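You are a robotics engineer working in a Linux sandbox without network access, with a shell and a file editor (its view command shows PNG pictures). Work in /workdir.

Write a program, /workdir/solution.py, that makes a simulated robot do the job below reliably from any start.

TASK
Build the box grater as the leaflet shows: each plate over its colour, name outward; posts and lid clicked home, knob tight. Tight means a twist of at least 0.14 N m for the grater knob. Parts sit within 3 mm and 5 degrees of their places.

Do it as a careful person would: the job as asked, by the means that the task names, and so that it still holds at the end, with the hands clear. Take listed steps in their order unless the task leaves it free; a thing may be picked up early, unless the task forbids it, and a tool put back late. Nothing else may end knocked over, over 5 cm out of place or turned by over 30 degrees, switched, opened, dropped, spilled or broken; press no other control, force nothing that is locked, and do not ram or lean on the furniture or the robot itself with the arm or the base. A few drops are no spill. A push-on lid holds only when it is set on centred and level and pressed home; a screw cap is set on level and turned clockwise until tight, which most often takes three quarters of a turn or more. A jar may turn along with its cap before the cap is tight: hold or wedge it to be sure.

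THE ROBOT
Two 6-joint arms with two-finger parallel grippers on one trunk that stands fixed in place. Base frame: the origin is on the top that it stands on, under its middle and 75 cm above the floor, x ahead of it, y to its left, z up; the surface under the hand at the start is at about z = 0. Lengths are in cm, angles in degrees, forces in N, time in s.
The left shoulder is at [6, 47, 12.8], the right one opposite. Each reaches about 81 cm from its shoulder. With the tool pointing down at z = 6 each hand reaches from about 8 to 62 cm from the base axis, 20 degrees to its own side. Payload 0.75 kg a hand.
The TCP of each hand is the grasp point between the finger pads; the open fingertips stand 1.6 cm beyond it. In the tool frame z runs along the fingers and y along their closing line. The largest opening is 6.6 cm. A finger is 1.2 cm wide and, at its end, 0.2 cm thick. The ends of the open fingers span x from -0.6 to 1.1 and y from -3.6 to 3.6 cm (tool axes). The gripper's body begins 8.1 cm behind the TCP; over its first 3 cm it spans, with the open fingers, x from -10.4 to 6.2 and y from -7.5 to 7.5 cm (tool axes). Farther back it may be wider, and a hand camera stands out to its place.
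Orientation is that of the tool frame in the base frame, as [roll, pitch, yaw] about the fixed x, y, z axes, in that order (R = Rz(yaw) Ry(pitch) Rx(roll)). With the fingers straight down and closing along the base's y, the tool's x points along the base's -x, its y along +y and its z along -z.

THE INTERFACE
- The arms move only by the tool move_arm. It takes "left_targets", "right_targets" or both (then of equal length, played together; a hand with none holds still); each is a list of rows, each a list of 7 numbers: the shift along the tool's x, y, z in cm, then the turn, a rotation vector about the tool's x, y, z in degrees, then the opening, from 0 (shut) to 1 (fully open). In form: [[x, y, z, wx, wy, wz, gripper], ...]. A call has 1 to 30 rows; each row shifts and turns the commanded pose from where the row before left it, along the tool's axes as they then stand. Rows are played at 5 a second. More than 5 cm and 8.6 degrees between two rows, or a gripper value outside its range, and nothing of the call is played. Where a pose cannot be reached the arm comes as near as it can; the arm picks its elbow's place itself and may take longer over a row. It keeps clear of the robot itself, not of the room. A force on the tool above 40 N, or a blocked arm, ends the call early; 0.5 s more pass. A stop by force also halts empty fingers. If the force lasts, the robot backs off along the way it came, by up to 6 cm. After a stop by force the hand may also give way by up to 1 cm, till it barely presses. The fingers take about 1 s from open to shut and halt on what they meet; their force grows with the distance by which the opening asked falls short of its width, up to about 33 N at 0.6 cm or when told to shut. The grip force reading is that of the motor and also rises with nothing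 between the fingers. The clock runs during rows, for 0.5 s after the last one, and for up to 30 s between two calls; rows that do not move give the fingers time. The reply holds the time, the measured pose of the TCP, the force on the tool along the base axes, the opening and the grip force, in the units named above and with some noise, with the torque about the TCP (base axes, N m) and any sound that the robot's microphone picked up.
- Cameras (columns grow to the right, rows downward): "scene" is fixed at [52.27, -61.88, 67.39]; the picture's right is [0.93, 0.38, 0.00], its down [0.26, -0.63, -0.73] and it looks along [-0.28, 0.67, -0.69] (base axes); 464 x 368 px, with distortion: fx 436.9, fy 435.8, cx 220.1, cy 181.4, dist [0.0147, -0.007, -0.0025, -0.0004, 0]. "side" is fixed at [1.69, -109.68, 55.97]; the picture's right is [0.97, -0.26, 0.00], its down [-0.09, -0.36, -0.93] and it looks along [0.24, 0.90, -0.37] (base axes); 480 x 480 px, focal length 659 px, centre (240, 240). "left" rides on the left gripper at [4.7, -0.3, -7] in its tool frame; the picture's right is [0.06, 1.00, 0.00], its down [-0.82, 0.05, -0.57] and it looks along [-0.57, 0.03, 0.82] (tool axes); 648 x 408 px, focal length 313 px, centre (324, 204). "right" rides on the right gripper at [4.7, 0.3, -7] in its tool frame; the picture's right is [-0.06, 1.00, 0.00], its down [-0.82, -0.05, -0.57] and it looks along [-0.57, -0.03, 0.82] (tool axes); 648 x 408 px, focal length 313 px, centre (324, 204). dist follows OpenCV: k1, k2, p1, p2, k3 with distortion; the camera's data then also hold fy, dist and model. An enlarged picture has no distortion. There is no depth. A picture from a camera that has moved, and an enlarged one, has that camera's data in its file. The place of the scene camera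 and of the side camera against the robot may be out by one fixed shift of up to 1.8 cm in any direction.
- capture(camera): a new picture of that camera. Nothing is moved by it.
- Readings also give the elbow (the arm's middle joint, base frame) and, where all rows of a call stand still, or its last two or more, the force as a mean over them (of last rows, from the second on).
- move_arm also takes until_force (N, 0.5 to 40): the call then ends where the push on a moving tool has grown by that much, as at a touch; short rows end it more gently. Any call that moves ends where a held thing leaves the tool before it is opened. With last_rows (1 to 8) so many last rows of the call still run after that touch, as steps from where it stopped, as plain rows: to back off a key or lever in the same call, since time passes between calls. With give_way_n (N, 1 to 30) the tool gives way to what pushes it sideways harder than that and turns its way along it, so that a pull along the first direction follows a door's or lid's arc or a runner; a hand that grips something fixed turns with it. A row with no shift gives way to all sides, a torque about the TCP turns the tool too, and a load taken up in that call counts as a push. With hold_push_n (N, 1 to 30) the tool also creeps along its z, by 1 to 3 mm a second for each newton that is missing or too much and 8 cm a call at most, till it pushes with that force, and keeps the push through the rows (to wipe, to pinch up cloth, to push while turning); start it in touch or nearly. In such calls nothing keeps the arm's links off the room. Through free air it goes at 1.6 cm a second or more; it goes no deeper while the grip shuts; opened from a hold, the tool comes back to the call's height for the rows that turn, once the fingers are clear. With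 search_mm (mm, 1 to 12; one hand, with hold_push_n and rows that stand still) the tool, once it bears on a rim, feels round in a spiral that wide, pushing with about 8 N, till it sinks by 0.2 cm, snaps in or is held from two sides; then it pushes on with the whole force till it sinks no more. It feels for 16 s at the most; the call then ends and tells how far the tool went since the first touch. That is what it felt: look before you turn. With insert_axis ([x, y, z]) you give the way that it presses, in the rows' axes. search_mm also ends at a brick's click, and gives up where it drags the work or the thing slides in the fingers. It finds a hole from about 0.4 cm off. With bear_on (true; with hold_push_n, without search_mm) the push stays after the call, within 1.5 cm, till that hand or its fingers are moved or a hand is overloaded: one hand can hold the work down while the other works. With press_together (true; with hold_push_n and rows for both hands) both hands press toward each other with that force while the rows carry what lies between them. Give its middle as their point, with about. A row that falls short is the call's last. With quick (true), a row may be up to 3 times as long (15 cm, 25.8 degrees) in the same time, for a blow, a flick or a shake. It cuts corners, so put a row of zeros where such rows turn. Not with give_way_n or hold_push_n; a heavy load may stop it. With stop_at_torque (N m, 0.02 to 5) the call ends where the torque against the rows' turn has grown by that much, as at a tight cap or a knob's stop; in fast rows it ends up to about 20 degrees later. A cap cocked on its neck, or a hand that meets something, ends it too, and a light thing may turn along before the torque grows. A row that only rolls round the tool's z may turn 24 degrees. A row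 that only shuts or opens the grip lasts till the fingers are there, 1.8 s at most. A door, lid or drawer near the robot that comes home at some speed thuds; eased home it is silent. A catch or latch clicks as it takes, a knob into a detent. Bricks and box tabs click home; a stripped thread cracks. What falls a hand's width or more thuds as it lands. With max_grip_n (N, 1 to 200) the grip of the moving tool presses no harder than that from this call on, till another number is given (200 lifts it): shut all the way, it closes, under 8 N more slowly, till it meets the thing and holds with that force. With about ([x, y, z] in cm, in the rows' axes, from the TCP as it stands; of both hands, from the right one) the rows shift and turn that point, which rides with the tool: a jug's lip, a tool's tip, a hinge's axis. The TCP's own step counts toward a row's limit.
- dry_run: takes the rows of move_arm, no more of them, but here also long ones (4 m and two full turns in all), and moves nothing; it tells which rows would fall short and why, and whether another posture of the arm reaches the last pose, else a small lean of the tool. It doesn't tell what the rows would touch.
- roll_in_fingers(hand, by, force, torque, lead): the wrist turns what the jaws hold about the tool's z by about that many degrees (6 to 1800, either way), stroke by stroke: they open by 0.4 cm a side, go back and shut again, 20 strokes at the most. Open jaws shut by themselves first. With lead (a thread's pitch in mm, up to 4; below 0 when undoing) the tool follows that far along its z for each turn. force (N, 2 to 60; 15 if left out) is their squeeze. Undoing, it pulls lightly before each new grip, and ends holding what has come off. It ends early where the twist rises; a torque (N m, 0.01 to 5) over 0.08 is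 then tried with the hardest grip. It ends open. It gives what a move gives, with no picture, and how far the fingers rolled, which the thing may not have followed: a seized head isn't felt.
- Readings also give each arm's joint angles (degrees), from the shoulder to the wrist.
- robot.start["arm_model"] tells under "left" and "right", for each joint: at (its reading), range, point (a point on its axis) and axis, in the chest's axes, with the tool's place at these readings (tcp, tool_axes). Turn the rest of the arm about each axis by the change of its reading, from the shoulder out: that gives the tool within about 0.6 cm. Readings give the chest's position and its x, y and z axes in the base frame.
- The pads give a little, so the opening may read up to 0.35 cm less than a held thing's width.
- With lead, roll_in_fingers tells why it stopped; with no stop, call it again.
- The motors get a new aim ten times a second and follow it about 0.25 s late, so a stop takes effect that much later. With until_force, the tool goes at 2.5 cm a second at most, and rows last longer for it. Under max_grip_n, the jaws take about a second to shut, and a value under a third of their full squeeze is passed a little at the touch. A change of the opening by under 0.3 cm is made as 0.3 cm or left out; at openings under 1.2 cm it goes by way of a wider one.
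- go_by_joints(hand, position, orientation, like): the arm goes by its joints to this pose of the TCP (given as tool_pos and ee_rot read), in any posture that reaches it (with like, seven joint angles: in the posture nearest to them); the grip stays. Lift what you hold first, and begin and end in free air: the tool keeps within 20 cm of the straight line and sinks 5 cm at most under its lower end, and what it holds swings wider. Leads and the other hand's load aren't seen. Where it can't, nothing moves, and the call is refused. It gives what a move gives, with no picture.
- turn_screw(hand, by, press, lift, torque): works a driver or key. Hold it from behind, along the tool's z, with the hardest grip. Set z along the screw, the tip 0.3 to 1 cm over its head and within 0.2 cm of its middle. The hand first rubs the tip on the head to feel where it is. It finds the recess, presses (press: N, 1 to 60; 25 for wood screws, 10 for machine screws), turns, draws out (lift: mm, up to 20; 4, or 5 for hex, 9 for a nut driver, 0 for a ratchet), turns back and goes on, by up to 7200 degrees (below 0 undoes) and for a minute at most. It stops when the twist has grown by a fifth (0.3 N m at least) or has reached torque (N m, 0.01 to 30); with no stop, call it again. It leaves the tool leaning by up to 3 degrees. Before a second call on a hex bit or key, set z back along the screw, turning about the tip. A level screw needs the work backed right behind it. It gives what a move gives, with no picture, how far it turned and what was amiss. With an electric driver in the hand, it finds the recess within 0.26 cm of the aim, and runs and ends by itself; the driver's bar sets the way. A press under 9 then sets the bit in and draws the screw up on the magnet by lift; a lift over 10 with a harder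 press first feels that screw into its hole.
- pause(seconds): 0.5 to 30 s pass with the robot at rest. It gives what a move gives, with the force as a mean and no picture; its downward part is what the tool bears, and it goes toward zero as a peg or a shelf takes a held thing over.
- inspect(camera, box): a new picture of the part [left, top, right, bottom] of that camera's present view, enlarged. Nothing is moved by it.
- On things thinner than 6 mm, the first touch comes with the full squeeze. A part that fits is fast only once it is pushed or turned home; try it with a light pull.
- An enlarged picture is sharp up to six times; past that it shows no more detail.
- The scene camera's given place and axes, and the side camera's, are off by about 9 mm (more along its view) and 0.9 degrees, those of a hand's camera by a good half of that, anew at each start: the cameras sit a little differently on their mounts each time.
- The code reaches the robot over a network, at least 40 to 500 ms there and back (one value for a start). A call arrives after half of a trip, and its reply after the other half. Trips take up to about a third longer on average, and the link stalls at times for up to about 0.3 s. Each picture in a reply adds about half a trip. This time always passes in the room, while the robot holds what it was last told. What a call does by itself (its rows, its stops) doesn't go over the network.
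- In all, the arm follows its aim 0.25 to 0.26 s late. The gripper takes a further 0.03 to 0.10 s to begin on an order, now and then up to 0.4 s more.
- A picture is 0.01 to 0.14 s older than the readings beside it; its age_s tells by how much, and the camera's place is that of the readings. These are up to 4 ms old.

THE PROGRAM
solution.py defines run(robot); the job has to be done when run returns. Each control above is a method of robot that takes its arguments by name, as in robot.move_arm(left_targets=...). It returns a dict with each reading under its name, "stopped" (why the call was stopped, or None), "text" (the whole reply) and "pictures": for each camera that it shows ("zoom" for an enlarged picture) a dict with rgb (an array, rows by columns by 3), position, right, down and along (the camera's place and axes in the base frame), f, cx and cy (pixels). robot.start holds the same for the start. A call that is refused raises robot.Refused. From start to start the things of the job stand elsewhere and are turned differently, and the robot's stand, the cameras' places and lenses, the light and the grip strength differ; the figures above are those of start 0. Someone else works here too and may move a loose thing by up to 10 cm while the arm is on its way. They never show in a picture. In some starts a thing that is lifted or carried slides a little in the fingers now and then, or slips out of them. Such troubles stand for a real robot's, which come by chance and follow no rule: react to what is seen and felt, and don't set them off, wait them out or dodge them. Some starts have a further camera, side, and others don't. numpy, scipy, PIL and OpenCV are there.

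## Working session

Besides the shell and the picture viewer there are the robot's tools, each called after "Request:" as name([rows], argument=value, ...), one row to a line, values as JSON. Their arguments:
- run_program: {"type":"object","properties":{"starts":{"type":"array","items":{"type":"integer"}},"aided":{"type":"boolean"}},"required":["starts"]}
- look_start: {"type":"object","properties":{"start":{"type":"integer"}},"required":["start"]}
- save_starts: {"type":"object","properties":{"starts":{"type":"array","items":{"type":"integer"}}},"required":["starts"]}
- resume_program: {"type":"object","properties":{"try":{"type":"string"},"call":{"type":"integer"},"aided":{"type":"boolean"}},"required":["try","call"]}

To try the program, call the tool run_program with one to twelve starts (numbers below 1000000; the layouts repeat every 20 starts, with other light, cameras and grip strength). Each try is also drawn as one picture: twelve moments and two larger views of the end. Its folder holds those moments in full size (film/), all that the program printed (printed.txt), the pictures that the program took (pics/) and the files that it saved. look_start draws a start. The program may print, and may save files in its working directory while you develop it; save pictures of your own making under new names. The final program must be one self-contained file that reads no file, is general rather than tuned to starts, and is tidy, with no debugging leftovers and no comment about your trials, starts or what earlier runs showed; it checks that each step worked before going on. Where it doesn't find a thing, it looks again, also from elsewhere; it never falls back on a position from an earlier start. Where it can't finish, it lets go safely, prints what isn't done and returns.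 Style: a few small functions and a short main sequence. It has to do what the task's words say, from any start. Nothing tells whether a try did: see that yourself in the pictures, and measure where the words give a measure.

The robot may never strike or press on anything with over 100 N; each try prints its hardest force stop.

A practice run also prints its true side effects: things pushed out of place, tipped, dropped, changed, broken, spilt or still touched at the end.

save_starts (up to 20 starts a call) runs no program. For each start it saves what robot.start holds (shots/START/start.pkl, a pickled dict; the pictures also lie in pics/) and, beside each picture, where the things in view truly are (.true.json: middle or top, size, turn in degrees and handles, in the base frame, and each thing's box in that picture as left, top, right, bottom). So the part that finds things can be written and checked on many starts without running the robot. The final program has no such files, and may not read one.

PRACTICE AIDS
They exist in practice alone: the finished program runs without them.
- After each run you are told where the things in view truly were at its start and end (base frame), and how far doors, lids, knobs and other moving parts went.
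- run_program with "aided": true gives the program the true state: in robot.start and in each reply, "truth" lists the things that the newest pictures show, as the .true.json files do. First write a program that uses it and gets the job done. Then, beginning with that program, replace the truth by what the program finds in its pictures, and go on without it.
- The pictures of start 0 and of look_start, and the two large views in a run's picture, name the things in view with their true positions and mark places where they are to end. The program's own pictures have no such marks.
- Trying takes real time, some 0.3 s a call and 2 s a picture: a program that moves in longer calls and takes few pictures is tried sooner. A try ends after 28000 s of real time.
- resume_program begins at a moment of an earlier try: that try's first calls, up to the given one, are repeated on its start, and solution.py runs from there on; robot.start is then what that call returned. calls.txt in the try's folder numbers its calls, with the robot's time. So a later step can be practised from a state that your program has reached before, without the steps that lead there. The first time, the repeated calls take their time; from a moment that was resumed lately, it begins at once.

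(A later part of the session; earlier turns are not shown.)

```bash
cd /workdir; cat src/c_vision.py
```

```text
# ---------------------------------------------------------------- vision

HUES = {'blue': (216, -6, 20, .45), 'yellow': (47, 10, 10, .55), 'red': (358, 3, 13, .45),
        'orange': (23, 11, 10, .62), 'green': (112, 0, 35, .15)}    # hue, its shift in glare, its width, least saturation
Fit = namedtuple('Fit', 'T cov share count')


class View:
    """A picture with its camera's pose C and the solids of the hands that may be in it."""

    def __init__(self, picture, C, screens):
        self.rgb, self.f, self.C, self.screens = picture['rgb'], picture['f'], C, screens
        self.centre = np.array([picture['cx'], picture['cy']]) - .5
        self.size = np.array(self.rgb.shape[1::-1])
        self.even = np.sqrt(self.rgb.astype(np.float32) + 4)
        soft = cv2.GaussianBlur(self.rgb.astype(np.float32) / 255, (0, 0), 1)
        self.hsv = np.moveaxis(cv2.cvtColor(soft, cv2.COLOR_RGB2HSV), -1, 0)

    def pixel(self, points):
        x = (points - self.C[:3, 3]) @ self.C[:3, :3]
        return x[..., :2] / np.maximum(x[..., 2:], .5) * self.f + self.centre

    def inside(self, u):
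        return ((u > 2) & (u < self.size - 3)).all(-1)

    def read(self, layer, u, *depth):
        column, row = np.moveaxis(np.rint(u).clip(0, self.size - 1).astype(int), -1, 0)
        return layer[(row, column, *depth)] * self.inside(u)

    def colour(self, name):
        """For each pixel, from 0 to 1, how well it has that colour."""
        H, S, V = self.hsv
        if name == 'dark':
            return np.clip(1.8 - 3 * V, 0, 1)
        if name == 'grey':
            return np.clip(2 - 5 * S, 0, 1) * np.clip(6 * V - .3, 0, 1)
        (hue, shift, width, least), glare = HUES[name], np.clip(10 * V - 9, 0, 1)
        return (np.exp(-(((H - hue - shift * glare + 180) % 360 - 180) / width) ** 4)
                * np.clip((S + .15 * glare - least) * 8 + .5, 0, 1) * np.clip(6.4 * V - .5, 0, 1))

    def lines(self):
        """For six directions, how much better than its surroundings each pixel lies on such an edge."""
        dy, dx = np.gradient(cv2.GaussianBlur(self.even, (0, 0), 1), axis=(0, 1))
        across = np.stack([norm(dy * np.cos(a) - dx * np.sin(a), axis=2) for a in np.arange(6) * np.pi / 6], -1)
        edge = np.maximum(across - np.roll(across, 3, 2), 0).astype(np.float32) ** 2
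        near = cv2.GaussianBlur(cv2.dilate(edge / (edge + .06), np.ones((3, 3))), (0, 0), 1.2)
        return near - .6 * cv2.GaussianBlur(near, (0, 0), 12)

    def unscreened(self):
        u = lattice(range(4, self.size[0], 8), range(4, self.size[1], 8), [0])[:, :2]
        rays = apply(self.C, 60 * np.column_stack([(u - self.centre) / self.f, np.ones(len(u))]))
        free = ~hidden(rays, self.C[:3, 3], self.screens).reshape(-1, len(range(4, self.size[1], 8))).T
        return cv2.resize(free.astype(np.float32), tuple(self.size.tolist()))


def visible(shape, view, T, others=()):
    """The shape's pieces of edge that the view shows."""
    eye = apply(inv(T), view.C[:3, 3])
    edges = shape.outline(eye)
    u = view.pixel(apply(T, edges))
    edges = edges[view.inside(u).all(1) & (norm(u[:, 1] - u[:, 0], axis=1) > 3)]
    for f in (.15, .85):
        points = edges[:, 0] * f + edges[:, 1] * (1 - f)
        edges = edges[~hidden(points, eye, shape.solids) & ~hidden(apply(T, points), view.C[:3, 3], [*others, *view.screens])]
    return edges


def trace(shape, view, T, cov, others, keep=6):
    """For each visible piece of edge: how a motion shifts it, and offsets, strengths and noise of edges near it."""
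    edges = visible(shape, view, T, others)
    if not len(edges):
        return np.zeros((0, 6)), np.zeros((0, keep)), np.zeros((0, keep)), np.zeros(0)
    middle = edges.mean(1)
    ray = middle - apply(inv(T), view.C[:3, 3])
    normal = np.cross(edges[:, 1] - edges[:, 0], ray)
    normal /= norm(normal, axis=1, keepdims=True)
    J, pixel = np.column_stack([normal, np.radians(np.cross(middle, normal))]), norm(ray, axis=1) / view.f
    reach = 3 * np.sqrt((J @ cov * J).sum(1)) + .08 + 2 * pixel
    step = max(.7 * pixel.mean(), reach.max() / 60)
    offsets = np.arange(-reach.max() - 4 * step, reach.max() + 4 * step, step)
    along = np.linspace(edges[:, 0], edges[:, 1], 11, axis=1)[:, 1:-1]
    u = view.pixel(apply(T, along[:, :, None] + offsets[:, None] * normal[:, None, None])).astype(np.float32)
    blur = max(.8, .8 * step / pixel.mean(), .015 / pixel.mean())
    strip = cv2.remap(cv2.GaussianBlur(view.even, (0, 0), blur), u.reshape(-1, len(offsets), 2), None,
                      cv2.INTER_LINEAR, borderMode=cv2.BORDER_REPLICATE).reshape(len(edges), 9, -1, 3).mean(1)
    slope = norm(strip[:, 2:] - strip[:, :-2], axis=2) * blur * pixel.mean() / step
    a, b, c, offsets = slope[:, :-2], slope[:, 1:-1], slope[:, 2:], offsets[2:-2]
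    strength = b ** 2 / (b ** 2 + .09) * np.sqrt(b / (b + .6)) * ((b > a) & (b >= c) & (abs(offsets) < reach[:, None]))
    peak = offsets + step * np.clip(.5 * (a - c) / np.minimum(a - 2 * b + c, -1e-6), -1, 1)
    best = np.argsort(-strength, 1)[:, :keep]
    return J, np.take_along_axis(peak, best, 1), np.take_along_axis(strength, best, 1), np.maximum(.03, .7 * pixel)


def fit(shape, views, T, cov, others=(), scales=(1, .25, .06, 0)):
    """The pose near T at which the shape's edges lie on those of the views, and the share of them that do."""
    rng, x, weight = np.random.default_rng(0), np.zeros(6), inv(cov)
    for scale in scales:
        here, search = T @ pose(x[:3], x[3:]), cov * scale ** 2
        J, peak, strength, noise = map(np.concatenate, zip(*[trace(shape, v, here, search, others) for v in views]))
        if len(J) < 8:
            return Fit(T, cov, 0, len(J))
        spread = np.sqrt((J @ search * J).sum(1))

        def agree(moves, width):
            return strength * np.exp(-.5 * ((peak - (moves @ J.T)[..., None]) / width[:, None]) ** 2)

        def score(moves, width):
            return agree(moves, width).max(2).sum(1) - .25 * ((moves + x) @ weight * (moves + x)).sum(1)

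        moves = np.vstack([np.zeros(6), rng.multivariate_normal(np.zeros(6), 1.3 * search, int(4000 * scale))])
        moves = moves[np.r_[0, np.argsort(-score(moves, np.hypot(noise, .15 * spread)))[:60]]]
        for blur in (.2, .15, .1, .07, .05, .03, .02, .01, 0, 0):
            width = np.hypot(noise, blur * spread)
            pull = agree(moves, 1.5 * width) ** 2
            pull /= (pull.sum(2, keepdims=True) + .02) * 2 * width[:, None] ** 2
            covs = inv((pull.sum(2)[:, None] * J.T) @ J + weight)
            moves = np.einsum('mjk,mk->mj', covs, (pull * peak).sum(2) @ J - weight @ x)
        best = score(moves, np.hypot(1.5 * noise, .05 * spread)).argmax()
        x = unpose(pose(x[:3], x[3:]) @ pose(moves[best, :3], moves[best, 3:]))
    share = (agree(moves[best], 1.5 * noise).max(1) > .2).mean()
    return Fit(T @ pose(x[:3], x[3:]), covs[best], share, len(J))


def tint(part, view, T):
    """How well the picture has the part's colours where the pose puts them."""
    return np.mean([view.read(view.colour(name), view.pixel(apply(T, points))).mean() for points, name in part.marks] or .5)


def name_forward(view, T):
    """A plate's pose, turned so that its x axis leaves the face with the pale name label."""
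    side = np.sign(apply(inv(T), view.C[:3, 3])[0])
    label, beside = (np.median(view.read(view.hsv[1], view.pixel(apply(T, lattice([.6 * side], ys, [11.5, 11.9, 12.3])))))
                     for ys in (np.arange(-1.5, 1.6, .2), [-2.9, -2.7, 2.7, 2.9]))
    return T if (label < .75 * beside) == (side > 0) else T @ spin(180)


def guesses(part, view, spot, reach, count):
    """The likeliest resting poses of the part around a spot, by its colours and edges."""
    shifts = lattice(*[np.arange(-reach, reach + .1, .5)] * 2, [0]) + [*spot[:2], 0]
    free, scores = view.unscreened(), []
    lines = view.lines() * free[..., None]
    layers = [cv2.GaussianBlur(view.colour(name), (0, 0), 1.5) * free for _, name in part.marks]
    for rest in part.rests:
        eye = apply(inv(rest), view.C[:3, 3] - shifts.mean(0))
        edges = part.shape.outline(eye)
        edges = edges[~hidden(edges.mean(1), eye, part.shape.solids)]
        edges = edges[np.linspace(0, len(edges) - 1, 60).astype(int)]
        a, b = (view.pixel(apply(rest, edges[:, k]) + shifts[:, None]) for k in (0, 1))
        direction = np.rint(np.arctan2(*(b - a).T[::-1]).T * 6 / np.pi).astype(int) % 6
        colours = [view.read(layer, view.pixel(apply(rest, points) + shifts[:, None])).mean(1)
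                   for layer, (points, _) in zip(layers, part.marks)]
        scores.append(2 * view.read(lines, (a + b) / 2, direction).mean(1) + np.mean(colours or [0], 0))
    scores, probes, found = np.array(scores), np.vstack([ZERO, 2 * part.middle]), []
    for k, n in zip(*np.unravel_index(np.argsort(-scores, None)[:3000], scores.shape)):
        T = pose(shifts[n]) @ part.rests[k]
        if len(found) < count and all(norm(apply(T, probes) - apply(other, probes)) > 2 for other in found):
            found.append(T)
    return found
```

```bash
cd /workdir; cat src/d_arms.py
```

```text
# ---------------------------------------------------------------- the arms

LIMITS = np.array([[-20, 76], [-45, 69], [22, 148], [-174, 174], [8, 125], [-174, 174]])
STIFFNESS = np.array([1.3, 4.28, 4.06, 1.09, 1.6, .44])     # of the joints, N m a degree
DRAG = np.array([.3, .19, .18, .08, .07, .31])              # the lead, in degrees, that overcomes their friction
FINGERTIP = np.array([0, 0, 1.6])
FINGER = [(.3, .8, .9), (.7, -1, 1.2), (1.2, -3.5, 1.8), (1.4, -6.2, 2.2)]
PALM = [(x, y, -10.3, 2.8) for x in (3.6, -.5) for y in (-5, 0, 5)] + [
    (-4.5, 0, -10.5, 3.2), (-7.8, 0, -11, 3.4), (4.7, 0, -7.5, 1.3), (0, 0, -15, 4.5), (0, 0, -20, 4.5)]


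def hand_balls(gap):
    return np.array([(0, side * (gap / 2 + y), z, r) for side in (-1, 1) for y, z, r in FINGER] + PALM)


def hand_solids(gap):
    sections = (1.6, -.7, .8, .3), (-3, -1.5, 1.8, 1.8), (-6.5, -2, 2.6, 3.4)
    fingers = [hull([(x, side * (gap / 2 + .2 + y), z) for z, *xs, thick in sections for x in xs for y in (0, thick)])
               for side in (-1, 1)]
    return fingers + [block(3.3, 7.5, -14, -8.3, .7), block(4.5, 3, -14, -8.1, -6), block(4, 4, -24, -12)]


def camera_pose(picture):
    T = pose(picture['position'])
    T[:3, :3] = Rotation.from_matrix(np.column_stack([picture[k] for k in ('right', 'down', 'along')])).as_matrix()
    return T


def bounded(aims):
    return np.clip(aims, -174.7, LIMITS[:, 1] + .7)


class Arm:
    """One arm. Its joints are soft, so the motors are aimed beyond them to bear weight, friction and pushes."""

    def __init__(self, robot, side, sounds):
        self.robot, self.side, self.sign, self.sounds = robot, side, 1 if side == 'right' else -1, sounds
        self.shoulder = np.array([6, -47 * self.sign, 12.8])
        self.zero, self.bias, self.push = np.zeros(6), np.zeros(6), ZERO
        self.jaw, self.part, self.width, self.mate, self.aim = 1.0, None, 0, None, None
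        self.take(robot.start)
        self.mount = self.given_mount = inv(self.T) @ camera_pose(robot.start['pictures'][side])

    def links(self, q):
        """The poses of the elbow, the wrist and the tool."""
        elbow = spin(self.sign * q[0], self.shoulder) @ pose(turn=[0, q[1], 0]) @ pose([5.95, 0, 30], [0, q[2], 0])
        wrist = elbow @ spin(self.sign * q[3], [0, 0, 30]) @ pose(turn=[0, q[4], 0])
        return elbow, wrist, wrist @ spin(self.sign * q[5], [0, 0, 19.98])

    def tool(self, q):
        return self.links(q)[2]

    def joints(self, T):
        """The joint angles for a pose of the tool, or None."""
        x, y, z = T[:3, 3] - 19.98 * T[:3, 2] - self.shoulder
        upper, crook = np.hypot(5.95, 30), np.arctan2(5.95, 30)
        cosine = (x * x + y * y + z * z - upper ** 2 - 900) / (60 * upper)
        if abs(cosine) > 1:
            return None
        bend = np.arccos(cosine)
        rise = np.arctan2(np.hypot(x, y), z) - np.arctan2(30 * np.sin(bend), upper + 30 * cosine)
        q = np.degrees([np.arctan2(y, x), rise - crook, bend + crook])
        M = (rot([0, 0, q[0]]) @ rot([0, q[1] + q[2], 0])).T @ T[:3, :3]
        wrist = np.arctan2([M[1, 2], np.hypot(M[0, 2], M[1, 2]), M[2, 1]], [M[0, 2], M[2, 2], -M[2, 0]])
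        return np.concatenate([q, np.degrees(wrist)]) * [self.sign, 1, 1, self.sign, 1, self.sign]

    def slack(self, q):
        """How far, in degrees, the motors keep from where the arm stops being useful."""
        if q is None:
            return -99
        aim = q - self.zero + self.bias
        return (np.minimum(aim - LIMITS[:, 0], LIMITS[:, 1] - aim) * [2, 1, 1, 1, 1, 1]).min()

    def sag(self, q, force=ZERO, tip=ZERO):
        """How far the motors' aims must lie beyond the joints to bear the arm and push with the tip."""
        def energy(q):
            elbow, wrist, T = self.links(q)
            return 4.87 * elbow[2, 3] + 8.03 * wrist[2, 3] + 52.2 * T[2, 2] - 6.3 * T[2, 0] + apply(T, tip) @ force
        return np.array([energy(q + d) - energy(q - d) for d in .05 * np.eye(6)]) * 5.73 / STIFFNESS

    def take(self, reply):
        T = pose(reply[self.side + '_tool_pos'])
        T[:3, :3] = Rotation.from_euler('xyz', reply[self.side + '_ee_rot'], degrees=True).as_matrix()
        q = self.joints(T)
        self.read = np.delete(reply[self.side + '_joint angles'], 2) if q is None else q
        self.gap, self.twist = reply[self.side + '_opening'], reply[self.side + '_torque'][2]
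        self.sounds.update(re.findall('snap|pop', ' '.join(re.findall('^heard.*', reply['text'], re.M))))

    @property
    def q(self):
        return self.read + self.zero

    @property
    def T(self):
        return self.tool(self.q)

    def balls(self, q, gap=None):
        """Balls that cover the hand, the arm and the load; with a gap, those of the empty hand so far open."""
        elbow, wrist, T = self.links(q)
        arm = np.r_[np.linspace(wrist[:3, 3], elbow[:3, 3], 6), np.linspace(elbow[:3, 3], self.shoulder, 6)[:3]]
        load = [moved(self.part.balls, T @ self.part.held)] if self.part and not gap else []
        return np.vstack([moved(hand_balls(gap or max(self.gap, 6.6 * self.jaw)), T), np.c_[arm, [4] * 9], *load])

    def sync(self):
        """Gives the motors an aim that is known: the one that keeps the arm where it is."""
        aim = bounded(self.read + self.sag(self.read) + self.bias)
        T = self.tool(aim)
        self.take(self.robot.go_by_joints(hand=self.side, position=T[:3, 3].tolist(), orientation=Rotation.from_matrix(
            T[:3, :3]).as_euler('xyz', degrees=True).tolist()))
        self.aim, self.push = aim, ZERO

    def play(self, rows, **how):
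        for k in range(0, len(rows), 30):
            targets = [[*map(float, row), self.jaw] for row in rows[k:k + 30]]
            reply = self.robot.move_arm(**{self.side + '_targets': targets}, **how)
            self.take(reply)
            if reply['stopped'] or 'out of reach' in reply['text']:
                self.aim = None
                raise Trouble(reply['stopped'] or 'the arm fell short')

    def follow(self, path, forces=None, tip=ZERO):
        """Goes through joint angles, a row each. With forces it ends pushing, else at rest."""
        if any(q is None for q in path):
            raise Trouble('out of reach')
        if self.aim is None:
            self.sync()
        at, aims, rows = self.q, [self.aim], []
        for k, q in enumerate(path):
            way = np.sign(q - at) * (abs(q - at) > .04)
            at, sag = np.where(way, q, at), self.sag(q, ZERO if forces is None else forces[k], tip)
            calm = q - self.zero + self.bias + sag
            aims.append(calm + way * (DRAG + .46 * abs(sag)))
        aims = bounded(aims + [aims[-1]] * 2 + [calm] * (forces is None))
        poses = [self.tool(q) for q in aims]
        for A, B in zip(poses, poses[1:]):
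            step = unpose(inv(A) @ B)
            steps = [A, *between(A, B, int(max(norm(step[:3]) / 4.8, norm(step[3:]) / 8.4)) + 1)]
            rows += [unpose(inv(P) @ Q) for P, Q in zip(steps, steps[1:])]
        self.play(rows)
        self.aim, self.push = aims[-1], ZERO if forces is None else forces[-1]
        if forces is None:
            self.bias = self.bias + .25 * np.clip(path[-1] - self.q, -.5, .5) * abs(way)

    def line(self, T, pace=1.5):
        """Goes straight toward a pose, as far as the arm reaches."""
        step, least = unpose(inv(self.T) @ T), min(-3, self.slack(self.q) - 1)
        path = map(self.joints, between(self.T, T, int(max(norm(step[:3]), norm(step[3:]) / 3) / pace) + 1))
        self.follow(list(takewhile(lambda q: self.slack(q) > least, path)) or [self.q])

    def settle(self, T, tip=ZERO, within=(.12, .12, .12)):
        """Goes to a pose and corrects until the tip is there."""
        if self.slack(self.joints(T)) < -3:
            raise Trouble('out of reach')
        for _ in range(8):
            self.line(T)
            if norm((apply(T, tip) - apply(self.T, tip)) / within) < 1:
                break

    def guide(self, steps, tip=ZERO):
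        """Moves in contact. Each step is a pose, the force with which the tip pushes there, and a count of rows."""
        path, forces, at = [], [self.push], self.T
        for T, force, n in steps:
            path += [self.joints(P @ pose(-tip)) for P in between(at @ pose(tip), T @ pose(tip), n)]
            forces += list(np.linspace(forces[-1], force, n + 1)[1:])
            at = T
        self.follow(path, forces[1:], tip)

    def relax(self):
        self.guide([(self.T, ZERO, 3)])

    def roll(self, angle, pace, **how):
        """Turns the last joint alone to an angle, so many degrees a row."""
        turn = angle - self.aim[5]
        rows = int(abs(turn) / pace) + 1
        self.play([[0, 0, 0, 0, 0, self.sign * turn / rows]] * rows, **how)
        self.aim[5] = angle

    def grip(self, gap):
        self.jaw = min(1.0, gap / 6.6)
        self.play([np.zeros(6)])

    def snap(self, points=None, margin=15):
        """A picture of the hand's camera, enlarged around the points if some are given."""
        if points is None:
            picture = self.robot.capture(camera=self.side)['pictures'][self.side]
        else:
            x, middle = apply(inv(self.T @ self.mount), points), np.array([324, 204])
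            u = x[:, :2] / np.maximum(x[:, 2:], 1) * 313 + middle
            half = middle * np.clip(max((np.ptp(u, axis=0) / 2 + margin) / middle), 1 / 6, 1)
            centre = np.clip((u.min(0) + u.max(0)) / 2, half, 2 * middle - half)
            box = [int(v) for v in (*(centre - half), *(centre + half))]
            picture = self.robot.inspect(camera=self.side, box=box)['pictures']['zoom']
        q = self.joints(camera_pose(picture) @ inv(self.given_mount))
        self.read = self.read if q is None else q
        return View(picture, self.T @ self.mount, [s for a in (self, self.mate) for s in placed(hand_solids(a.gap), a.T)])


class Cell:
    """Both arms, what is known to stand around them, and the ways between."""

    def __init__(self, robot):
        self.sounds = set()
        self.arms = self.left, self.right = Arm(robot, 'left', self.sounds), Arm(robot, 'right', self.sounds)
        self.left.mate, self.right.mate = self.right, self.left
        self.room = [block(200, 200, -50, 0), block(5, 5, 0, 100, -1), block(200, 20, 0, 200, 0, 78.5)]
        self.room += [s for arm in self.arms for s in placed([drum(10, -13, -10), drum(6, -10, 2)], pose(arm.shoulder))]
        self.fixtures = [block(22, 45, 0, 17, 36, -5), block(20, 60, 0, 27, 70)]     # unseen yet
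        self.grater, self.boards, self.tops = new_base(), [], []
        self.parts = [self.grater]

    def obstacles(self, but=None):
        standing = [p for p in self.parts if p.T is not None and p is not but]
        return self.room + self.fixtures + [s for p in standing for s in placed(p.shape.bulk, p.T)]

    def screens(self, but=None):
        standing = [p for p in self.parts if p.T is not None and p is not but]
        return self.boards + [s for p in standing for s in placed(p.shape.solids, p.T)]

    def gauge(self, arm):
        """A function that tells how clear of everything the arm is at given joint angles."""
        solids, mate = self.obstacles(), arm.mate.balls(arm.mate.q)

        def clearance(q):
            balls = arm.balls(q)
            return min(room(balls, solids), apart(balls, mate) - 1)
        return clearance

    def route(self, arm, T):
        """Joint angles, close together, along a free way to the pose."""
        start, goal, clearance, rng = arm.q, arm.joints(T), self.gauge(arm), np.random.default_rng(1)
        if arm.slack(goal) < 0 or clearance(goal) < -.3:
            raise Trouble('no room for the hand')
        ends = [(q, clearance(q) - .3) for q in (start, goal)]

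        def leg(a, b):
            return list(np.linspace(a, b, int((abs(a - b) * [1, 1, .8, .5, .5, .3]).max() / 1.5) + 2)[1:])

        def free(path, need):
            return all(clearance(q) >= min(need, *(c + need * abs(q - end).max() / 15 for end, c in ends))
                       for q in rng.permutation(path))

        def detour(q, need, k):
            P = arm.tool(q)
            for _ in range(20):
                shift = rng.normal(0, min(k / 3, 5), 3) + [0, 0, rng.uniform(0, min(3 + 2 * k, 18))]
                via = arm.joints(pose(shift) @ P @ pose([0, 0, -rng.uniform(0, min(k, 12))], rng.normal(0, k / 2, 3)))
                if arm.slack(via) > 0 and free(leg(q, via), need):
                    return via
            return q

        for need in (2, 1, .4):
            outs, ins = [start], [goal]
            for k in range(1, 25):
                for a, b in [(a, ins[-1]) for a in outs] + [(outs[-1], b) for b in ins[:-1]]:
                    if free(leg(a, b), need):
                        return [start] + leg(start, a) + leg(a, b) + leg(b, goal)
                outs.append(detour(start, need, k))
                ins.append(detour(goal, need, k))
        raise Trouble('no free way')

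    def travel(self, arm, T):
        path = np.array(self.route(arm, T))
        poses = [arm.tool(q) for q in path]
        steps = np.array([unpose(inv(A) @ B) for A, B in zip(poses, poses[1:])])
        way = np.r_[0, np.cumsum(np.maximum(norm(steps[:, :3], axis=1), norm(steps[:, 3:], axis=1) / 2.2) + 1e-6)]
        rows = np.arange(1, int(way[-1] / 2.8) + 3)
        done = np.cumsum(np.minimum(3, np.minimum(rows, rows[::-1])))
        arm.follow(np.column_stack([np.interp(done / done[-1] * way[-1], way, angles) for angles in path.T]))

    def park(self, arm):
        T = hand([33, -31 * arm.sign, 31], 180 + 25 * arm.sign, 15)
        if norm(arm.T[:3, 3] - T[:3, 3]) > 2:
            self.travel(arm, T)

    def look(self, arm, points, azimuth, tilt, distance, at=None, margin=15):
        """Moves a camera as near as can be to that view of the points, and takes the picture."""
        arm.jaw, places = 1.0, []
        clearance, screens = self.gauge(arm), self.obstacles(at)[1:] + placed(hand_solids(arm.mate.gap), arm.mate.T)
        options = lattice(range(-90, 91, 10), range(-40, 21, 10), (-4, 0, 3, 6, 10))
        for cost, (swing, lean, farther) in sorted(zip((abs(options) / [15, 12, 4]).sum(1), options.tolist())):
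            if len(places) > 3 and cost > min(places)[0] + 1:
                break
            sight = apply(arm.mount, [0, -min(6.5, .3 * (distance + farther)), .96 * (distance + farther)])
            T = hand(points.mean(0), azimuth + swing, tilt + lean) @ pose(-sight)
            if arm.slack(arm.joints(T)) > 3 and clearance(arm.joints(T)) > 2:
                places.append((cost + 12 * hidden(points, (T @ arm.mount)[:3, 3], screens, .1).mean(), len(places), T))
        if not places:
            raise Trouble('no place to look from')
        self.travel(arm, min(places)[2])
        return arm.snap(points, margin)

    def ease(self, arm, poses, gap, solids):
        """How comfortably, up to 2, the hand takes these poses among the solids; not at all below 0."""
        path = [arm.joints(T) for T in poses]
        reach = min(2, min(map(arm.slack, path)) / 10)
        space = min(2, *(room(arm.balls(q, gap), solids) + .3 for q in path)) if reach > -.5 else reach
        return 2 * reach * space / (reach + space) if min(reach, space) > 0 else min(reach, space)
```

```bash
cd /workdir; cat src/e_find.py
```

```text
# ---------------------------------------------------------------- finding things

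AROUND = [ZERO] + [apply(spin(a), [18, 0, 0]) for a in (180, 0, 90, 270, 135, 45, 225, 315)]


def match(cell, part, views, T, spread):
    return fit(part.shape, views, T, doubt(spread, pose(part.middle)), cell.screens(part))


def lose(part, reason):
    part.last, part.T = part.T, None
    raise Trouble(reason)


def find(cell, part, view, spot, reach=14, count=6, also=()):
    """The part's pose where the picture shows it around a spot, else None."""
    fits = [match(cell, part, [view], T, [.5, .5, .5, 3, 3, 4]) for T in [*also, *guesses(part, view, spot, reach, count)]]
    score, k = max((f.share * min(1, f.count / 20) * tint(part, view, f.T), k) for k, f in enumerate(fits))
    return fits[k].T if score > .25 else None


def confirm(cell, part, view, spread=(.5, .5, .4, 2, 2, 3)):
    """Takes the part's pose anew from a picture that should show it."""
    seen = match(cell, part, [view], part.T, spread)
    if seen.share < .65:
        lose(part, f'the {part.name} is not where it was')
    part.T = seen.T


def free_arm(cell, spot):
    """The nearest empty hand; the other one makes room for it."""
    arm = min((a for a in cell.arms if not a.part), key=lambda a: norm(a.shoulder - spot))
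    cell.park(arm.mate)
    return arm


def examine(cell, arm, part):
    """Takes a closer look at a part that seems to have been found."""
    with suppress(Trouble):
        view = cell.look(arm, apply(part.T, part.shape.edges[:, 0]), 180 + 45 * arm.sign, 20, 28, part, 25)
        T = find(cell, part, view, apply(part.T, part.middle), 2.5, 2, [part.T])
        if T is None:
            lose(part, f'that is not the {part.name}')
        part.T = name_forward(view, T) if part.shape is PLATE else T
        confirm(cell, part, view, [.2, .2, .2, 1, 1, 1])


def search(cell, parts, middle):
    """Looks for the parts around a spot, then farther off."""
    for spot in np.array(AROUND) + [*middle[:2], 0]:
        missing = [part for part in parts if part.T is None]
        if not missing:
            return
        arm = free_arm(cell, spot)
        with suppress(Trouble):
            view = cell.look(arm, spot + lattice([-9, 9], [-9, 9], [2]), 180 + 30 * arm.sign, 0, 44, margin=300)
            for part in missing:
                part.T = find(cell, part, view, spot)
                if part.T is not None:
                    examine(cell, arm, part)
    for part in parts:
        if part.T is None:
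            raise Trouble(f'the {part.name} is not to be found')


def find_again(cell, part):
    """Looks for a part that has gone missing, first where it was."""
    part.T = part.last
    examine(cell, free_arm(cell, part.T[:3, 3]), part)
    search(cell, [part], part.last[:3, 3])


def calibrate(cell):
    """Both hands look at the base from all sides, which tells how their joints and cameras are really set."""
    base, sights = cell.grater, []
    for arm, views in ((cell.right, [(170, 0), (150, 15), (225, 25), (285, 25), (310, 5), (240, -5)]),
                       (cell.left, [(150, 15), (110, 40), (75, 45), (40, 20), (95, 5)])):
        cell.park(arm.mate)
        for azimuth, tilt in views:
            view = cell.look(arm, apply(base.T, base.balls[:, :3]), azimuth, tilt, 31, base, 30)
            T = find(cell, base, view, base.T[:3, 3], 5, 2)
            seen = match(cell, base, [view], base.T if T is None else T, [.2, .2, .4, 2, 2, 2])
            if seen.share > .8:
                weight = np.linalg.cholesky(inv(seen.cov + doubt([.03, .03, .03, .06, .06, .06]))).T
                sights.append((cell.arms.index(arm), arm.read, inv(view.C) @ seen.T, weight))

    def misfit(x):
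        settings, B = x[3:].reshape(2, 4, 3), spin(x[2], [*x[:2], 0])
        eyes = [cell.arms[k].tool(q + settings[k, :2].ravel()) @ cell.arms[k].given_mount @ pose(*settings[k, 2:])
                for k, q, _, _ in sights]
        return np.concatenate([x[3:] / np.tile([1, .4, .4, 2, 2, 3] + [.4] * 6, 2)]
                              + [weight @ unpose(inv(eye @ T) @ B) for eye, (_, _, T, weight) in zip(eyes, sights)])

    best = least_squares(misfit, np.r_[unpose(base.T)[[0, 1, 5]], np.zeros(24)], loss='soft_l1', f_scale=2)
    if (abs(best.fun[24:]).reshape(-1, 6).max(1) < 8).sum() < 9:
        lose(base, 'the views of the base do not agree')
    for arm, settings in zip(cell.arms, best.x[3:].reshape(2, 4, 3)):
        arm.zero, arm.mount = settings[:2].ravel(), arm.given_mount @ pose(*settings[2:])
    base.T = spin(best.x[2], [*best.x[:2], 0])


def find_base(cell):
    search(cell, [cell.grater], (cell.left.T + cell.right.T)[:3, 3] / 2)
    cell.grater.T = flat(cell.grater.T)
    calibrate(cell)


def survey(cell):
    """Finds the parts to either side of the base, and from them the boards and the leaflet's stand."""
    middle = cell.grater.T[:3, 3]
    rack, lid, knob = new_post_rack(), new_lid(), new_knob()
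    plates = {colour: new_plate(colour) for colour in SIDES}
    cell.parts, cell.boards = [cell.grater, rack, lid, knob, *plates.values()], []
    search(cell, [rack, lid], middle + [2, 22, 0])
    search(cell, [knob], middle + [2, 34, 0])
    cell.boards = [block(40, 20, 0, 2.8, middle[0], middle[1] - 28)]      # the plates' feet are hidden in their rack
    search(cell, plates.values(), middle + [2, -18, 0])
    row = flat(plates['blue'].T)
    row[:2, 3] = np.mean([plate.T[:2, 3] for plate in plates.values()], 0)
    cell.boards = (placed([block(11.5, 5, 0, 2.8), block(13, 12, 0, .8, 0, 4)], row)
                   + placed([block(2, 10, 0, 2.8), block(13, 12, 0, .8, -8.5)], flat(rack.T)))
    cell.fixtures = cell.boards + [np.vstack([block(30, 60, 0, 27, 70), [-.81, 0, .59, .81 * (rack.T[0, 3] + 5.5)]])]
    posts = [new_post(flat(rack.T) @ slot) for slot in POST_SLOTS]
    cell.parts[1:2] = posts
    return posts, plates, lid, knob
```

```bash
cd /workdir; cat src/f_job.py
```

```text
# ---------------------------------------------------------------- handling

def comfort(cell, arm, part, held, way):
    """How comfortably a hand that holds the part so takes it along the way, and with which of its symmetries."""
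    solids, gap = cell.obstacles(part), min(6.6, part.grasps[0].width + 1.5)
    paths = [[T @ turn @ inv(held) for T in way] for turn in part.turns]
    ease, k = max((cell.ease(arm, [back(path[0], 2), *path], gap, solids), k) for k, path in enumerate(paths))
    return ease, part.turns[k]


def best_grasp(cell, part, holds, way):
    """The arm and the grasp that take the part where it stands, and along the way if one is given."""
    solids, choices = cell.obstacles(part), [(0, None, None)]
    for arm, (rank, grasp) in product(cell.arms, enumerate(holds)):
        T = part.T @ grasp.T
        ease = cell.ease(arm, [T, back(T, 5), lift(T, 3)], min(6.6, grasp.width + 2), solids)
        if ease > 0 and way:
            ease = min(ease, comfort(cell, arm, part, inv(grasp.T), way)[0])
        choices.append((ease * (1 - .3 * rank / len(holds)), arm, grasp))
    return max(choices, key=lambda choice: choice[0])[1:]


def take(cell, arm, part, grasp):
    """Looks once more from close by, and closes the fingers on the part."""
    arm.jaw = min(1, (grasp.width + 2.4) / 6.6)
    cell.travel(arm, back(part.T @ grasp.T, 5))
    confirm(cell, part, arm.snap())
    arm.line(back(part.T @ grasp.T, 2))
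    arm.settle(part.T @ grasp.T, within=.18)
    arm.grip(0)
    if abs(arm.gap - grasp.width) > .5:
        lose(part, f'the fingers missed the {part.name}')
    arm.part, arm.width, part.held, part.T = part, arm.gap, inv(arm.T) @ part.T, None


def rise(cell, arm):
    """Lifts the held part straight up until it is clear of everything."""
    balls, solids = moved(arm.part.balls, arm.T @ arm.part.held), cell.obstacles()
    height = next((h for h in range(2, 20) if room(balls + [0, 0, h, 0], solids) > .5), 4)
    arm.line(lift(arm.T, height), .7)


def release(arm):
    part, arm.part = arm.part, None
    part.T = arm.T @ part.held
    arm.relax()
    arm.grip(arm.gap + 2.2)
    arm.line(back(arm.T, 5))


def held_fit(cell, arm, views, spread):
    """Fits the held part to the views; it may have slid or pivoted between the fingers."""
    def trial(pivot, slid):
        T, cov = arm.T @ pose(turn=[0, pivot, 0]) @ part.held, doubt(np.hypot(spread, slid), inv(part.held))
        seen = fit(part.shape, views, T, cov, cell.screens())
        return seen.count * (seen.share - .75) - 2 * np.any(slid) - abs(pivot) / 30, seen

    part = arm.part
    trials = [trial(0, 0)]
    if trials[0][1].share < .97:
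        trials += [trial(pivot, [1, 0, 1, 1, 6, 1]) for pivot in (0, -15, 15, -30, 30)]
    seen = max(trials, key=lambda t: t[0])[1]
    if seen.share < .55:
        raise Trouble(f'the {part.name} is not seen well')
    part.held = inv(arm.T) @ seen.T


def measure(cell, arm):
    held_fit(cell, arm, [arm.snap()], [.25, .08, .25, .5, 2, .5])


def meeting(cell, giver, part, way):
    """Where the part can pass to the other hand: the giver's pose there, and the taker's grasp."""
    taker, solids, best = giver.mate, cell.obstacles(), (0, None, None)
    load = moved(hand_balls(giver.gap), inv(part.held))
    holds = [(min(comfort(cell, taker, part, inv(g.T), way)[0], apart(load, moved(hand_balls(g.width + 2), g.T)) + 1), g)
             for g in part.grasps]
    for point, azimuth, tilt, roll in product(lattice([30, 38], [-6, 6], [30]), (-30, 0, 30), (30, 60, 90), range(0, 360, 45)):
        T = hand(point, azimuth - 90 * giver.sign, tilt) @ spin(roll)
        given = cell.ease(giver, [T], giver.gap, solids)
        for ease, grasp in holds:
            if min(given, ease) > best[0]:
                G = T @ part.held @ grasp.T
                ease = min(given, ease, cell.ease(taker, [G, back(G, 5)], 6.6, solids))
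                best = (ease, T, grasp) if ease > best[0] else best
    return best[1:]


def hand_over(cell, giver, part, way):
    T, grasp = meeting(cell, giver, part, way)
    if grasp is None:
        raise Trouble(f'the {part.name} cannot be passed on')
    cell.travel(giver, T)
    measure(cell, giver)
    part.T, giver.part = giver.T @ part.held, None
    try:
        take(cell, giver.mate, part, grasp)
    except Trouble:
        giver.part, part.T = part, None
        raise
    giver.grip(giver.gap + 2.2)
    giver.line(back(giver.T, 6))
    cell.park(giver)


def fetch(cell, part, way):
    """Gets the part into a hand that can take it along the way, and returns that arm."""
    if part.T is not None:
        arm, grasp = best_grasp(cell, part, part.grasps, way)
        if arm is None:
            arm, grasp = best_grasp(cell, part, part.spares + part.grasps, None)
        if arm is None:
            lose(part, f'no hand can take the {part.name}')
        cell.park(arm.mate)
        take(cell, arm, part, grasp)
        rise(cell, arm)
    arm = next(arm for arm in cell.arms if arm.part is part)
    if comfort(cell, arm, part, part.held, way)[0] > -.3:
        return arm
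    hand_over(cell, arm, part, way)
    return arm.mate


def watch(cell, arm, points, azimuth, tilt, distance):
    """A view of points on the grater, and the grater's pose in it."""
    view = cell.look(arm, points, azimuth, tilt, distance, cell.grater)
    load = placed(arm.mate.part.shape.solids, arm.mate.T @ arm.mate.part.held) if arm.mate.part else []
    seen = fit(cell.grater.shape, [view], cell.grater.T, doubt([.3, .3, .1, .3, .3, 1.5]), load)
    if seen.share < .55:
        lose(cell.grater, 'the base is not where it was')
    return view, seen.T


def align(cell, arm, mouth, site):
    """The other hand's camera measures where the grater stands and how the held part hangs over it."""
    grater = cell.grater
    sights = [watch(cell, arm.mate, apply(grater.T @ mouth, site.points), azimuth, site.tilt, site.distance)
              for azimuth in {'left': (60, 130), 'right': (300, 215)}[arm.mate.side]]
    grater.T = flat(sights[0][1])
    for view, T in sights:
        view.C = grater.T @ inv(T) @ view.C
    held_fit(cell, arm, [view for view, _ in sights], [.3, .18, .3, .7, 2.5, .7])
    cell.park(arm.mate)


# ---------------------------------------------------------------- joining

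def sunk(arm, mouth):
    return mouth[2, 3] - (arm.T @ arm.part.held)[2, 3]


def push(arm, steps):
    """Guides the held part through poses, each with a force and a count of rows."""
    arm.guide([(T @ inv(arm.part.held), force, rows) for T, force, rows in steps], arm.part.held[:3, 3])


def tap(arm, mouth, depth, need):
    """Lowers the held part level into its mouth, lightly, so that it stays on the rim if it is off."""
    for _ in range(3):
        arm.settle(lift(mouth, .3) @ inv(arm.part.held), arm.part.held[:3, 3], (.08, .08, .27))
        push(arm, [(lift(mouth, -.1), ZERO, 1), (lift(mouth, -depth), ZERO, 1)])
        if sunk(arm, mouth) > need:
            return
        arm.line(lift(mouth, .6) @ inv(arm.part.held))
    raise Trouble(f'the {arm.part.name} does not go in')


def press(arm, T, tip):
    """Presses down at the tip, harder step by step, until the click is heard."""
    with suppress(Trouble):
        for force in (10, 16, 21, 25, 29):
            if 'snap' not in arm.sounds:
                arm.guide([(T, force * DOWN, 3)], tip)


def enter_post(cell, arm, mouth):
    """Dips the leaning post's low corner into the socket, draws it to that side and rights it."""
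    def leaning(corner, gap, z, angle):
        return mouth @ pose(corner * (.95 - gap) + [0, 0, z], np.cross(corner, DOWN) * angle) @ pose(-.9 * corner) @ inv(held)

    held, solids = arm.part.held, cell.obstacles()
    corner = max(lattice([-1, 1], [-1, 1], [0]), key=lambda c: cell.ease(arm, [leaning(c, 0, z, 12) for z in (-.8, 1)], 1.8, solids))
    tip, side = apply(held, .9 * corner), mouth[:3, :3] @ corner
    arm.settle(leaning(corner, .3, .35, 11), tip, (.15, .15, .3))
    arm.guide([(leaning(corner, .3, -.3, 11), 1.5 * DOWN, 4), (leaning(corner, -.08, -.45, 11), .7 * side + DOWN, 5),
               (leaning(corner, 0, -.7, 3), .3 * side + 1.5 * DOWN, 5), (leaning(corner, .05, -1.2, 0), 3 * DOWN, 4)], tip)
    if sunk(arm, mouth) < .7:
        raise Trouble('the post does not go in')
    press(arm, lift(mouth, -1.7) @ inv(held), held[:3, 3])


def enter_plate(cell, arm, mouth):
    tap(arm, mouth, .8, .5)
    for depth, force, rows in (2.5, 0, 4), (7, 0, 6), (13, 0, 8), (14.6, 2, 4):
        push(arm, [(lift(mouth, -depth), force * DOWN, rows)])
        if sunk(arm, mouth) < depth - .8:
            raise Trouble('the plate sticks')


def enter_lid(cell, arm, mouth):
    tap(arm, mouth, .8, .35)
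    press(arm, lift(mouth, -.9) @ inv(arm.part.held), arm.part.held[:3, 3])


def enter_knob(cell, arm, mouth):
    tap(arm, mouth, .7, .22)
    push(arm, [(lift(mouth, -.8), 4 * DOWN, 2)])


def poke(cell, arms, points, tilts, shun=()):
    """Brings shut fingers just over the handiest of these points on the grater; returns the arm and its pose there."""
    solids = cell.obstacles() + placed(shun, cell.grater.T)
    poses = [(arm, hand(point, azimuth, tilt) @ pose(-FINGERTIP))
             for tilt, arm, point, azimuth in product(tilts, arms, apply(cell.grater.T, points), range(0, 360, 20))]
    arm, T = max(poses, key=lambda p: cell.ease(p[0], [lift(p[1], 1), lift(p[1], 3)], .1, solids))
    cell.park(arm.mate)
    arm.jaw = 0.0
    cell.travel(arm, lift(T, 3))
    arm.settle(lift(T, 1.2), within=.2)
    return arm, T


def press_on(cell, top):
    arm, T = poke(cell, cell.arms, [top], (0, 20))
    cell.sounds.discard('snap')
    press(arm, T, FINGERTIP)
    arm.line(lift(T, 4))


def click_home(cell, part, top):
    """Where the part slid in the fingers before it clicked, presses on its top."""
    if 'snap' not in cell.sounds:
        press_on(cell, top)
    if 'snap' not in cell.sounds:
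        raise Trouble(f'the {part.name} does not click')


def twist_knob(cell, arm, knob):
    """One stroke on the knob; whether it came tight."""
    arm.roll(-168, 23)
    confirm(cell, knob, arm.snap(), [.3, .3, .1, .3, .3, .01])
    arm.settle(arm.tool(np.r_[arm.joints(hand(knob.T[:3, 3] + [0, 0, 3], 180, 0))[:5], -168]))
    arm.grip(0)
    if abs(arm.gap - 4.7) > .4:
        lose(knob, 'the fingers missed the knob')
    arm.guide([(arm.T, 6 * DOWN, 2)])
    twists = []
    try:
        arm.roll(168, 12, stop_at_torque=.25)
    except Trouble:
        arm.guide([(arm.T, 6 * DOWN, 2)])
        while len(twists) < 8 and arm.aim[5] < 168 and sum(twist > .5 for twist in twists) < 2:
            arm.roll(arm.aim[5] + 3, 3)
            twists.append(arm.twist)
    arm.relax()
    arm.grip(6.6)
    return sum(twist > .5 for twist in twists) > 1


def tighten(cell, knob, top):
    """The left hand holds the lid down, clear of the right one, which screws the knob on."""
    arm, spots = cell.right, [apply(spin(a), [4.5, 0, 17.95]) for a in range(0, 360, 90)]
    holder, T = poke(cell, [cell.left], spots, (70, -70, 62, -62), [drum(4, 22.5, 31), drum(7, 27, 31), drum(12, 31, 60)])
    holder.guide([(T, 4 * DOWN, 3), (T, 16 * DOWN, 4)], FINGERTIP)
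    arm.jaw = 1.0
    cell.travel(arm, hand(knob.T[:3, 3] + [0, 0, 7], 235, 0))
    tight = any(twist_knob(cell, arm, knob) for _ in range(10))
    arm.line(lift(arm.T, 4))
    holder.line(lift(back(T, 2), 2))
    confirm(cell, knob, arm.snap(), [.3, .3, .1, .3, .3, .01])
    if not tight or knob.T[2, 3] + 3.8 > top[2] + .35:
        raise Trouble('the knob does not come tight')


# How a part goes in and is made fast, how deep its seat lies under its mouth, and how the other hand looks at that.
Site = namedtuple('Site', 'enter fasten depth points tilt distance')
POST_SITE = Site(enter_post, click_home, 1.6, np.vstack([lattice([-1, 1], [-1, 1], [-1, 3]), [0, 0, 18]]), 25, 23)
PLATE_SITE = Site(enter_plate, None, 14.4, lattice([-1, 1], [-5, 5], [-2, 6]), 45, 22)
LID_SITE = Site(enter_lid, click_home, .75, lattice([-6, 6], [-6, 6], [-5, 3]), 30, 25)
KNOB_SITE = Site(enter_knob, tighten, 1.15, lattice([-4, 4], [-4, 4], [-3, 4]), 45, 18)


def press_again(cell):
    """Where a catch was heard to pop open, presses on all that stands out on top of the grater."""
    for top in cell.tops if 'pop' in cell.sounds else ():
        press_on(cell, top)
    cell.sounds.discard('pop')


def seated(cell, part, seat):
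    return part.T is not None and norm(apply(part.T, part.middle) - apply(cell.grater.T @ seat, part.middle)) < 1.5


def astray(arm, T):
    """How far the held part is from a pose; five degrees count as a centimetre."""
    return norm(unpose(inv(T) @ arm.T @ arm.part.held) / [1, 1, 1, 5, 5, 5])


def insert(cell, part, seat, site):
    grater = cell.grater
    way = [lift(grater.T @ seat, h) for h in (0, site.depth / 2, site.depth + 3)]
    arm = fetch(cell, part, way)
    mouth = lift(seat, site.depth) @ comfort(cell, arm, part, part.held, way)[1]
    if astray(arm, grater.T @ mouth) > 4:
        cell.park(arm.mate)
        cell.travel(arm, lift(grater.T @ mouth, 3) @ inv(part.held))
    measure(cell, arm)
    arm.line(lift(grater.T @ mouth, 1) @ inv(part.held))
    align(cell, arm, mouth, site)
    if astray(arm, lift(grater.T @ mouth, 1)) > 1.3:
        raise Trouble(f'the {part.name} is not over its place')
    cell.sounds.discard('snap')
    site.enter(cell, arm, grater.T @ mouth)
    release(arm)
    confirm(cell, part, arm.snap())


def install(cell, part, seat, site):
    """Puts the part into its seat on the grater, sees that it is there, and makes it fast."""
    if part.T is None and all(arm.part is not part for arm in cell.arms):
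        find_again(cell, part)
    if not seated(cell, part, seat):
        insert(cell, part, seat, site)
    if not seated(cell, part, seat):
        raise Trouble(f'the {part.name} is not in its place')
    top = apply(seat, [0, 0, part.shape.edges[..., 2].max()])
    if site.fasten:
        site.fasten(cell, part, top)
        cell.tops = [other for other in cell.tops if other[2] > top[2] - 1] + [top]
    cell.parts.remove(part)
    cell.grater.shape = cell.grater.shape.plus(part.shape, seat)


# ---------------------------------------------------------------- the job

TRIES = 10
POST_SEATS = [pose([x, y, 1.4]) for y, x in product((-4.5, 4.5), repeat=2)]
PLATE_SEATS = {colour: spin(90 * SIDES.index(colour)) @ pose([4.5, 0, 3]) for colour in ('blue', 'orange', 'yellow', 'red')}


def handiness(arm, B):
    """How well, in degrees of the joints, the arm reaches the plates' grooves and the knob on a base that stands so."""
    holds = [grasp.T for grasp in new_plate('red').grasps]
    tasks = [[[lift(B @ seat @ T, h) for h in (0, 17.4)] for T in holds] for seat in PLATE_SEATS.values()]
    tasks.append([[hand(B[:3, 3] + [0, 0, z], 235, 0) for z in (22.5, 28)]])
    return min(max(min(arm.slack(arm.joints(T)) for T in way) for way in ways) for ways in tasks)


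def place_base(cell):
    """Slides and turns the base a little, if the arm could not reach all its sides."""
    base, arm, solids = cell.grater, cell.right, cell.obstacles(cell.grater)
    places = [(pose([x, y, 0]) @ base.T @ spin(a), np.hypot(x, y) + a / 8)
              for x, y, a in product(range(-3, 4), np.arange(0, -3.6, -.5), range(0, 29, 7))]
    if handiness(arm, base.T) > 4:
        return
    goal = max((p for p in places if not p[1] or room(moved(base.balls, p[0]), cell.boards) > -.6),
               key=lambda p: min(8, handiness(arm, p[0])) - .3 * p[1])[0]
    grasp = max(base.grasps, key=lambda g: cell.ease(arm, [B @ g.T for B in (base.T, lift(base.T, 5), goal)], 6, solids))
    cell.park(arm.mate)
    take(cell, arm, base, grasp)
    arm.line(lift(goal, .1) @ inv(base.held), .5)
    arm.settle(goal @ inv(base.held), base.held[:3, 3], .3)
    release(arm)
    base.last, base.T = flat(base.T), None
    find_again(cell, base)
    base.T = flat(base.T)


def recover(cell):
    """After trouble: notes what has been lost, gets the hands clear and finds the grater if it has moved."""
    for arm in cell.arms:
        part = arm.part
        if part and arm.gap < arm.width - .5:
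            part.last, arm.part = arm.T @ part.held, None
        if arm.part is cell.grater:
            release(arm)
        elif arm.part:
            rise(cell, arm)
        elif cell.gauge(arm)(arm.q) < 1 or arm.jaw == 0:
            arm.grip(max(arm.gap + 2, 4))
            arm.line(back(arm.T, 5))
    if cell.grater.T is None and cell.boards:
        find_again(cell, cell.grater)
        cell.grater.T = flat(cell.grater.T)


def attempt(cell, step, *args):
    """Does a step, going on from wherever a trouble left it."""
    for k in range(TRIES):
        try:
            if k:
                recover(cell)
            return step(cell, *args)
        except (Trouble, cell.left.robot.Refused) as trouble:
            reason = trouble
    raise Trouble(reason)


def build(cell):
    attempt(cell, find_base)
    posts, plates, lid, knob = attempt(cell, survey)
    attempt(cell, place_base)
    steps = ([(post, seat, POST_SITE) for post, seat in zip(posts, POST_SEATS)]
             + [(plates[colour], seat, PLATE_SITE) for colour, seat in PLATE_SEATS.items()]
             + [(lid, pose([0, 0, 16.65]), LID_SITE), (knob, pose([0, 0, 19.8]), KNOB_SITE)])
    for step in steps:
        attempt(cell, install, *step)
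        attempt(cell, press_again)


def run(robot):
    cell = Cell(robot)
    try:
        build(cell)
        print('The grater is built.')
    except Trouble as trouble:
        print(f'Stopped, as {trouble}. Not done:', ', '.join(part.name for part in cell.parts[1:]) or 'everything')
    for arm in cell.arms:
        with suppress(Trouble, robot.Refused):
            cell.park(arm)
```

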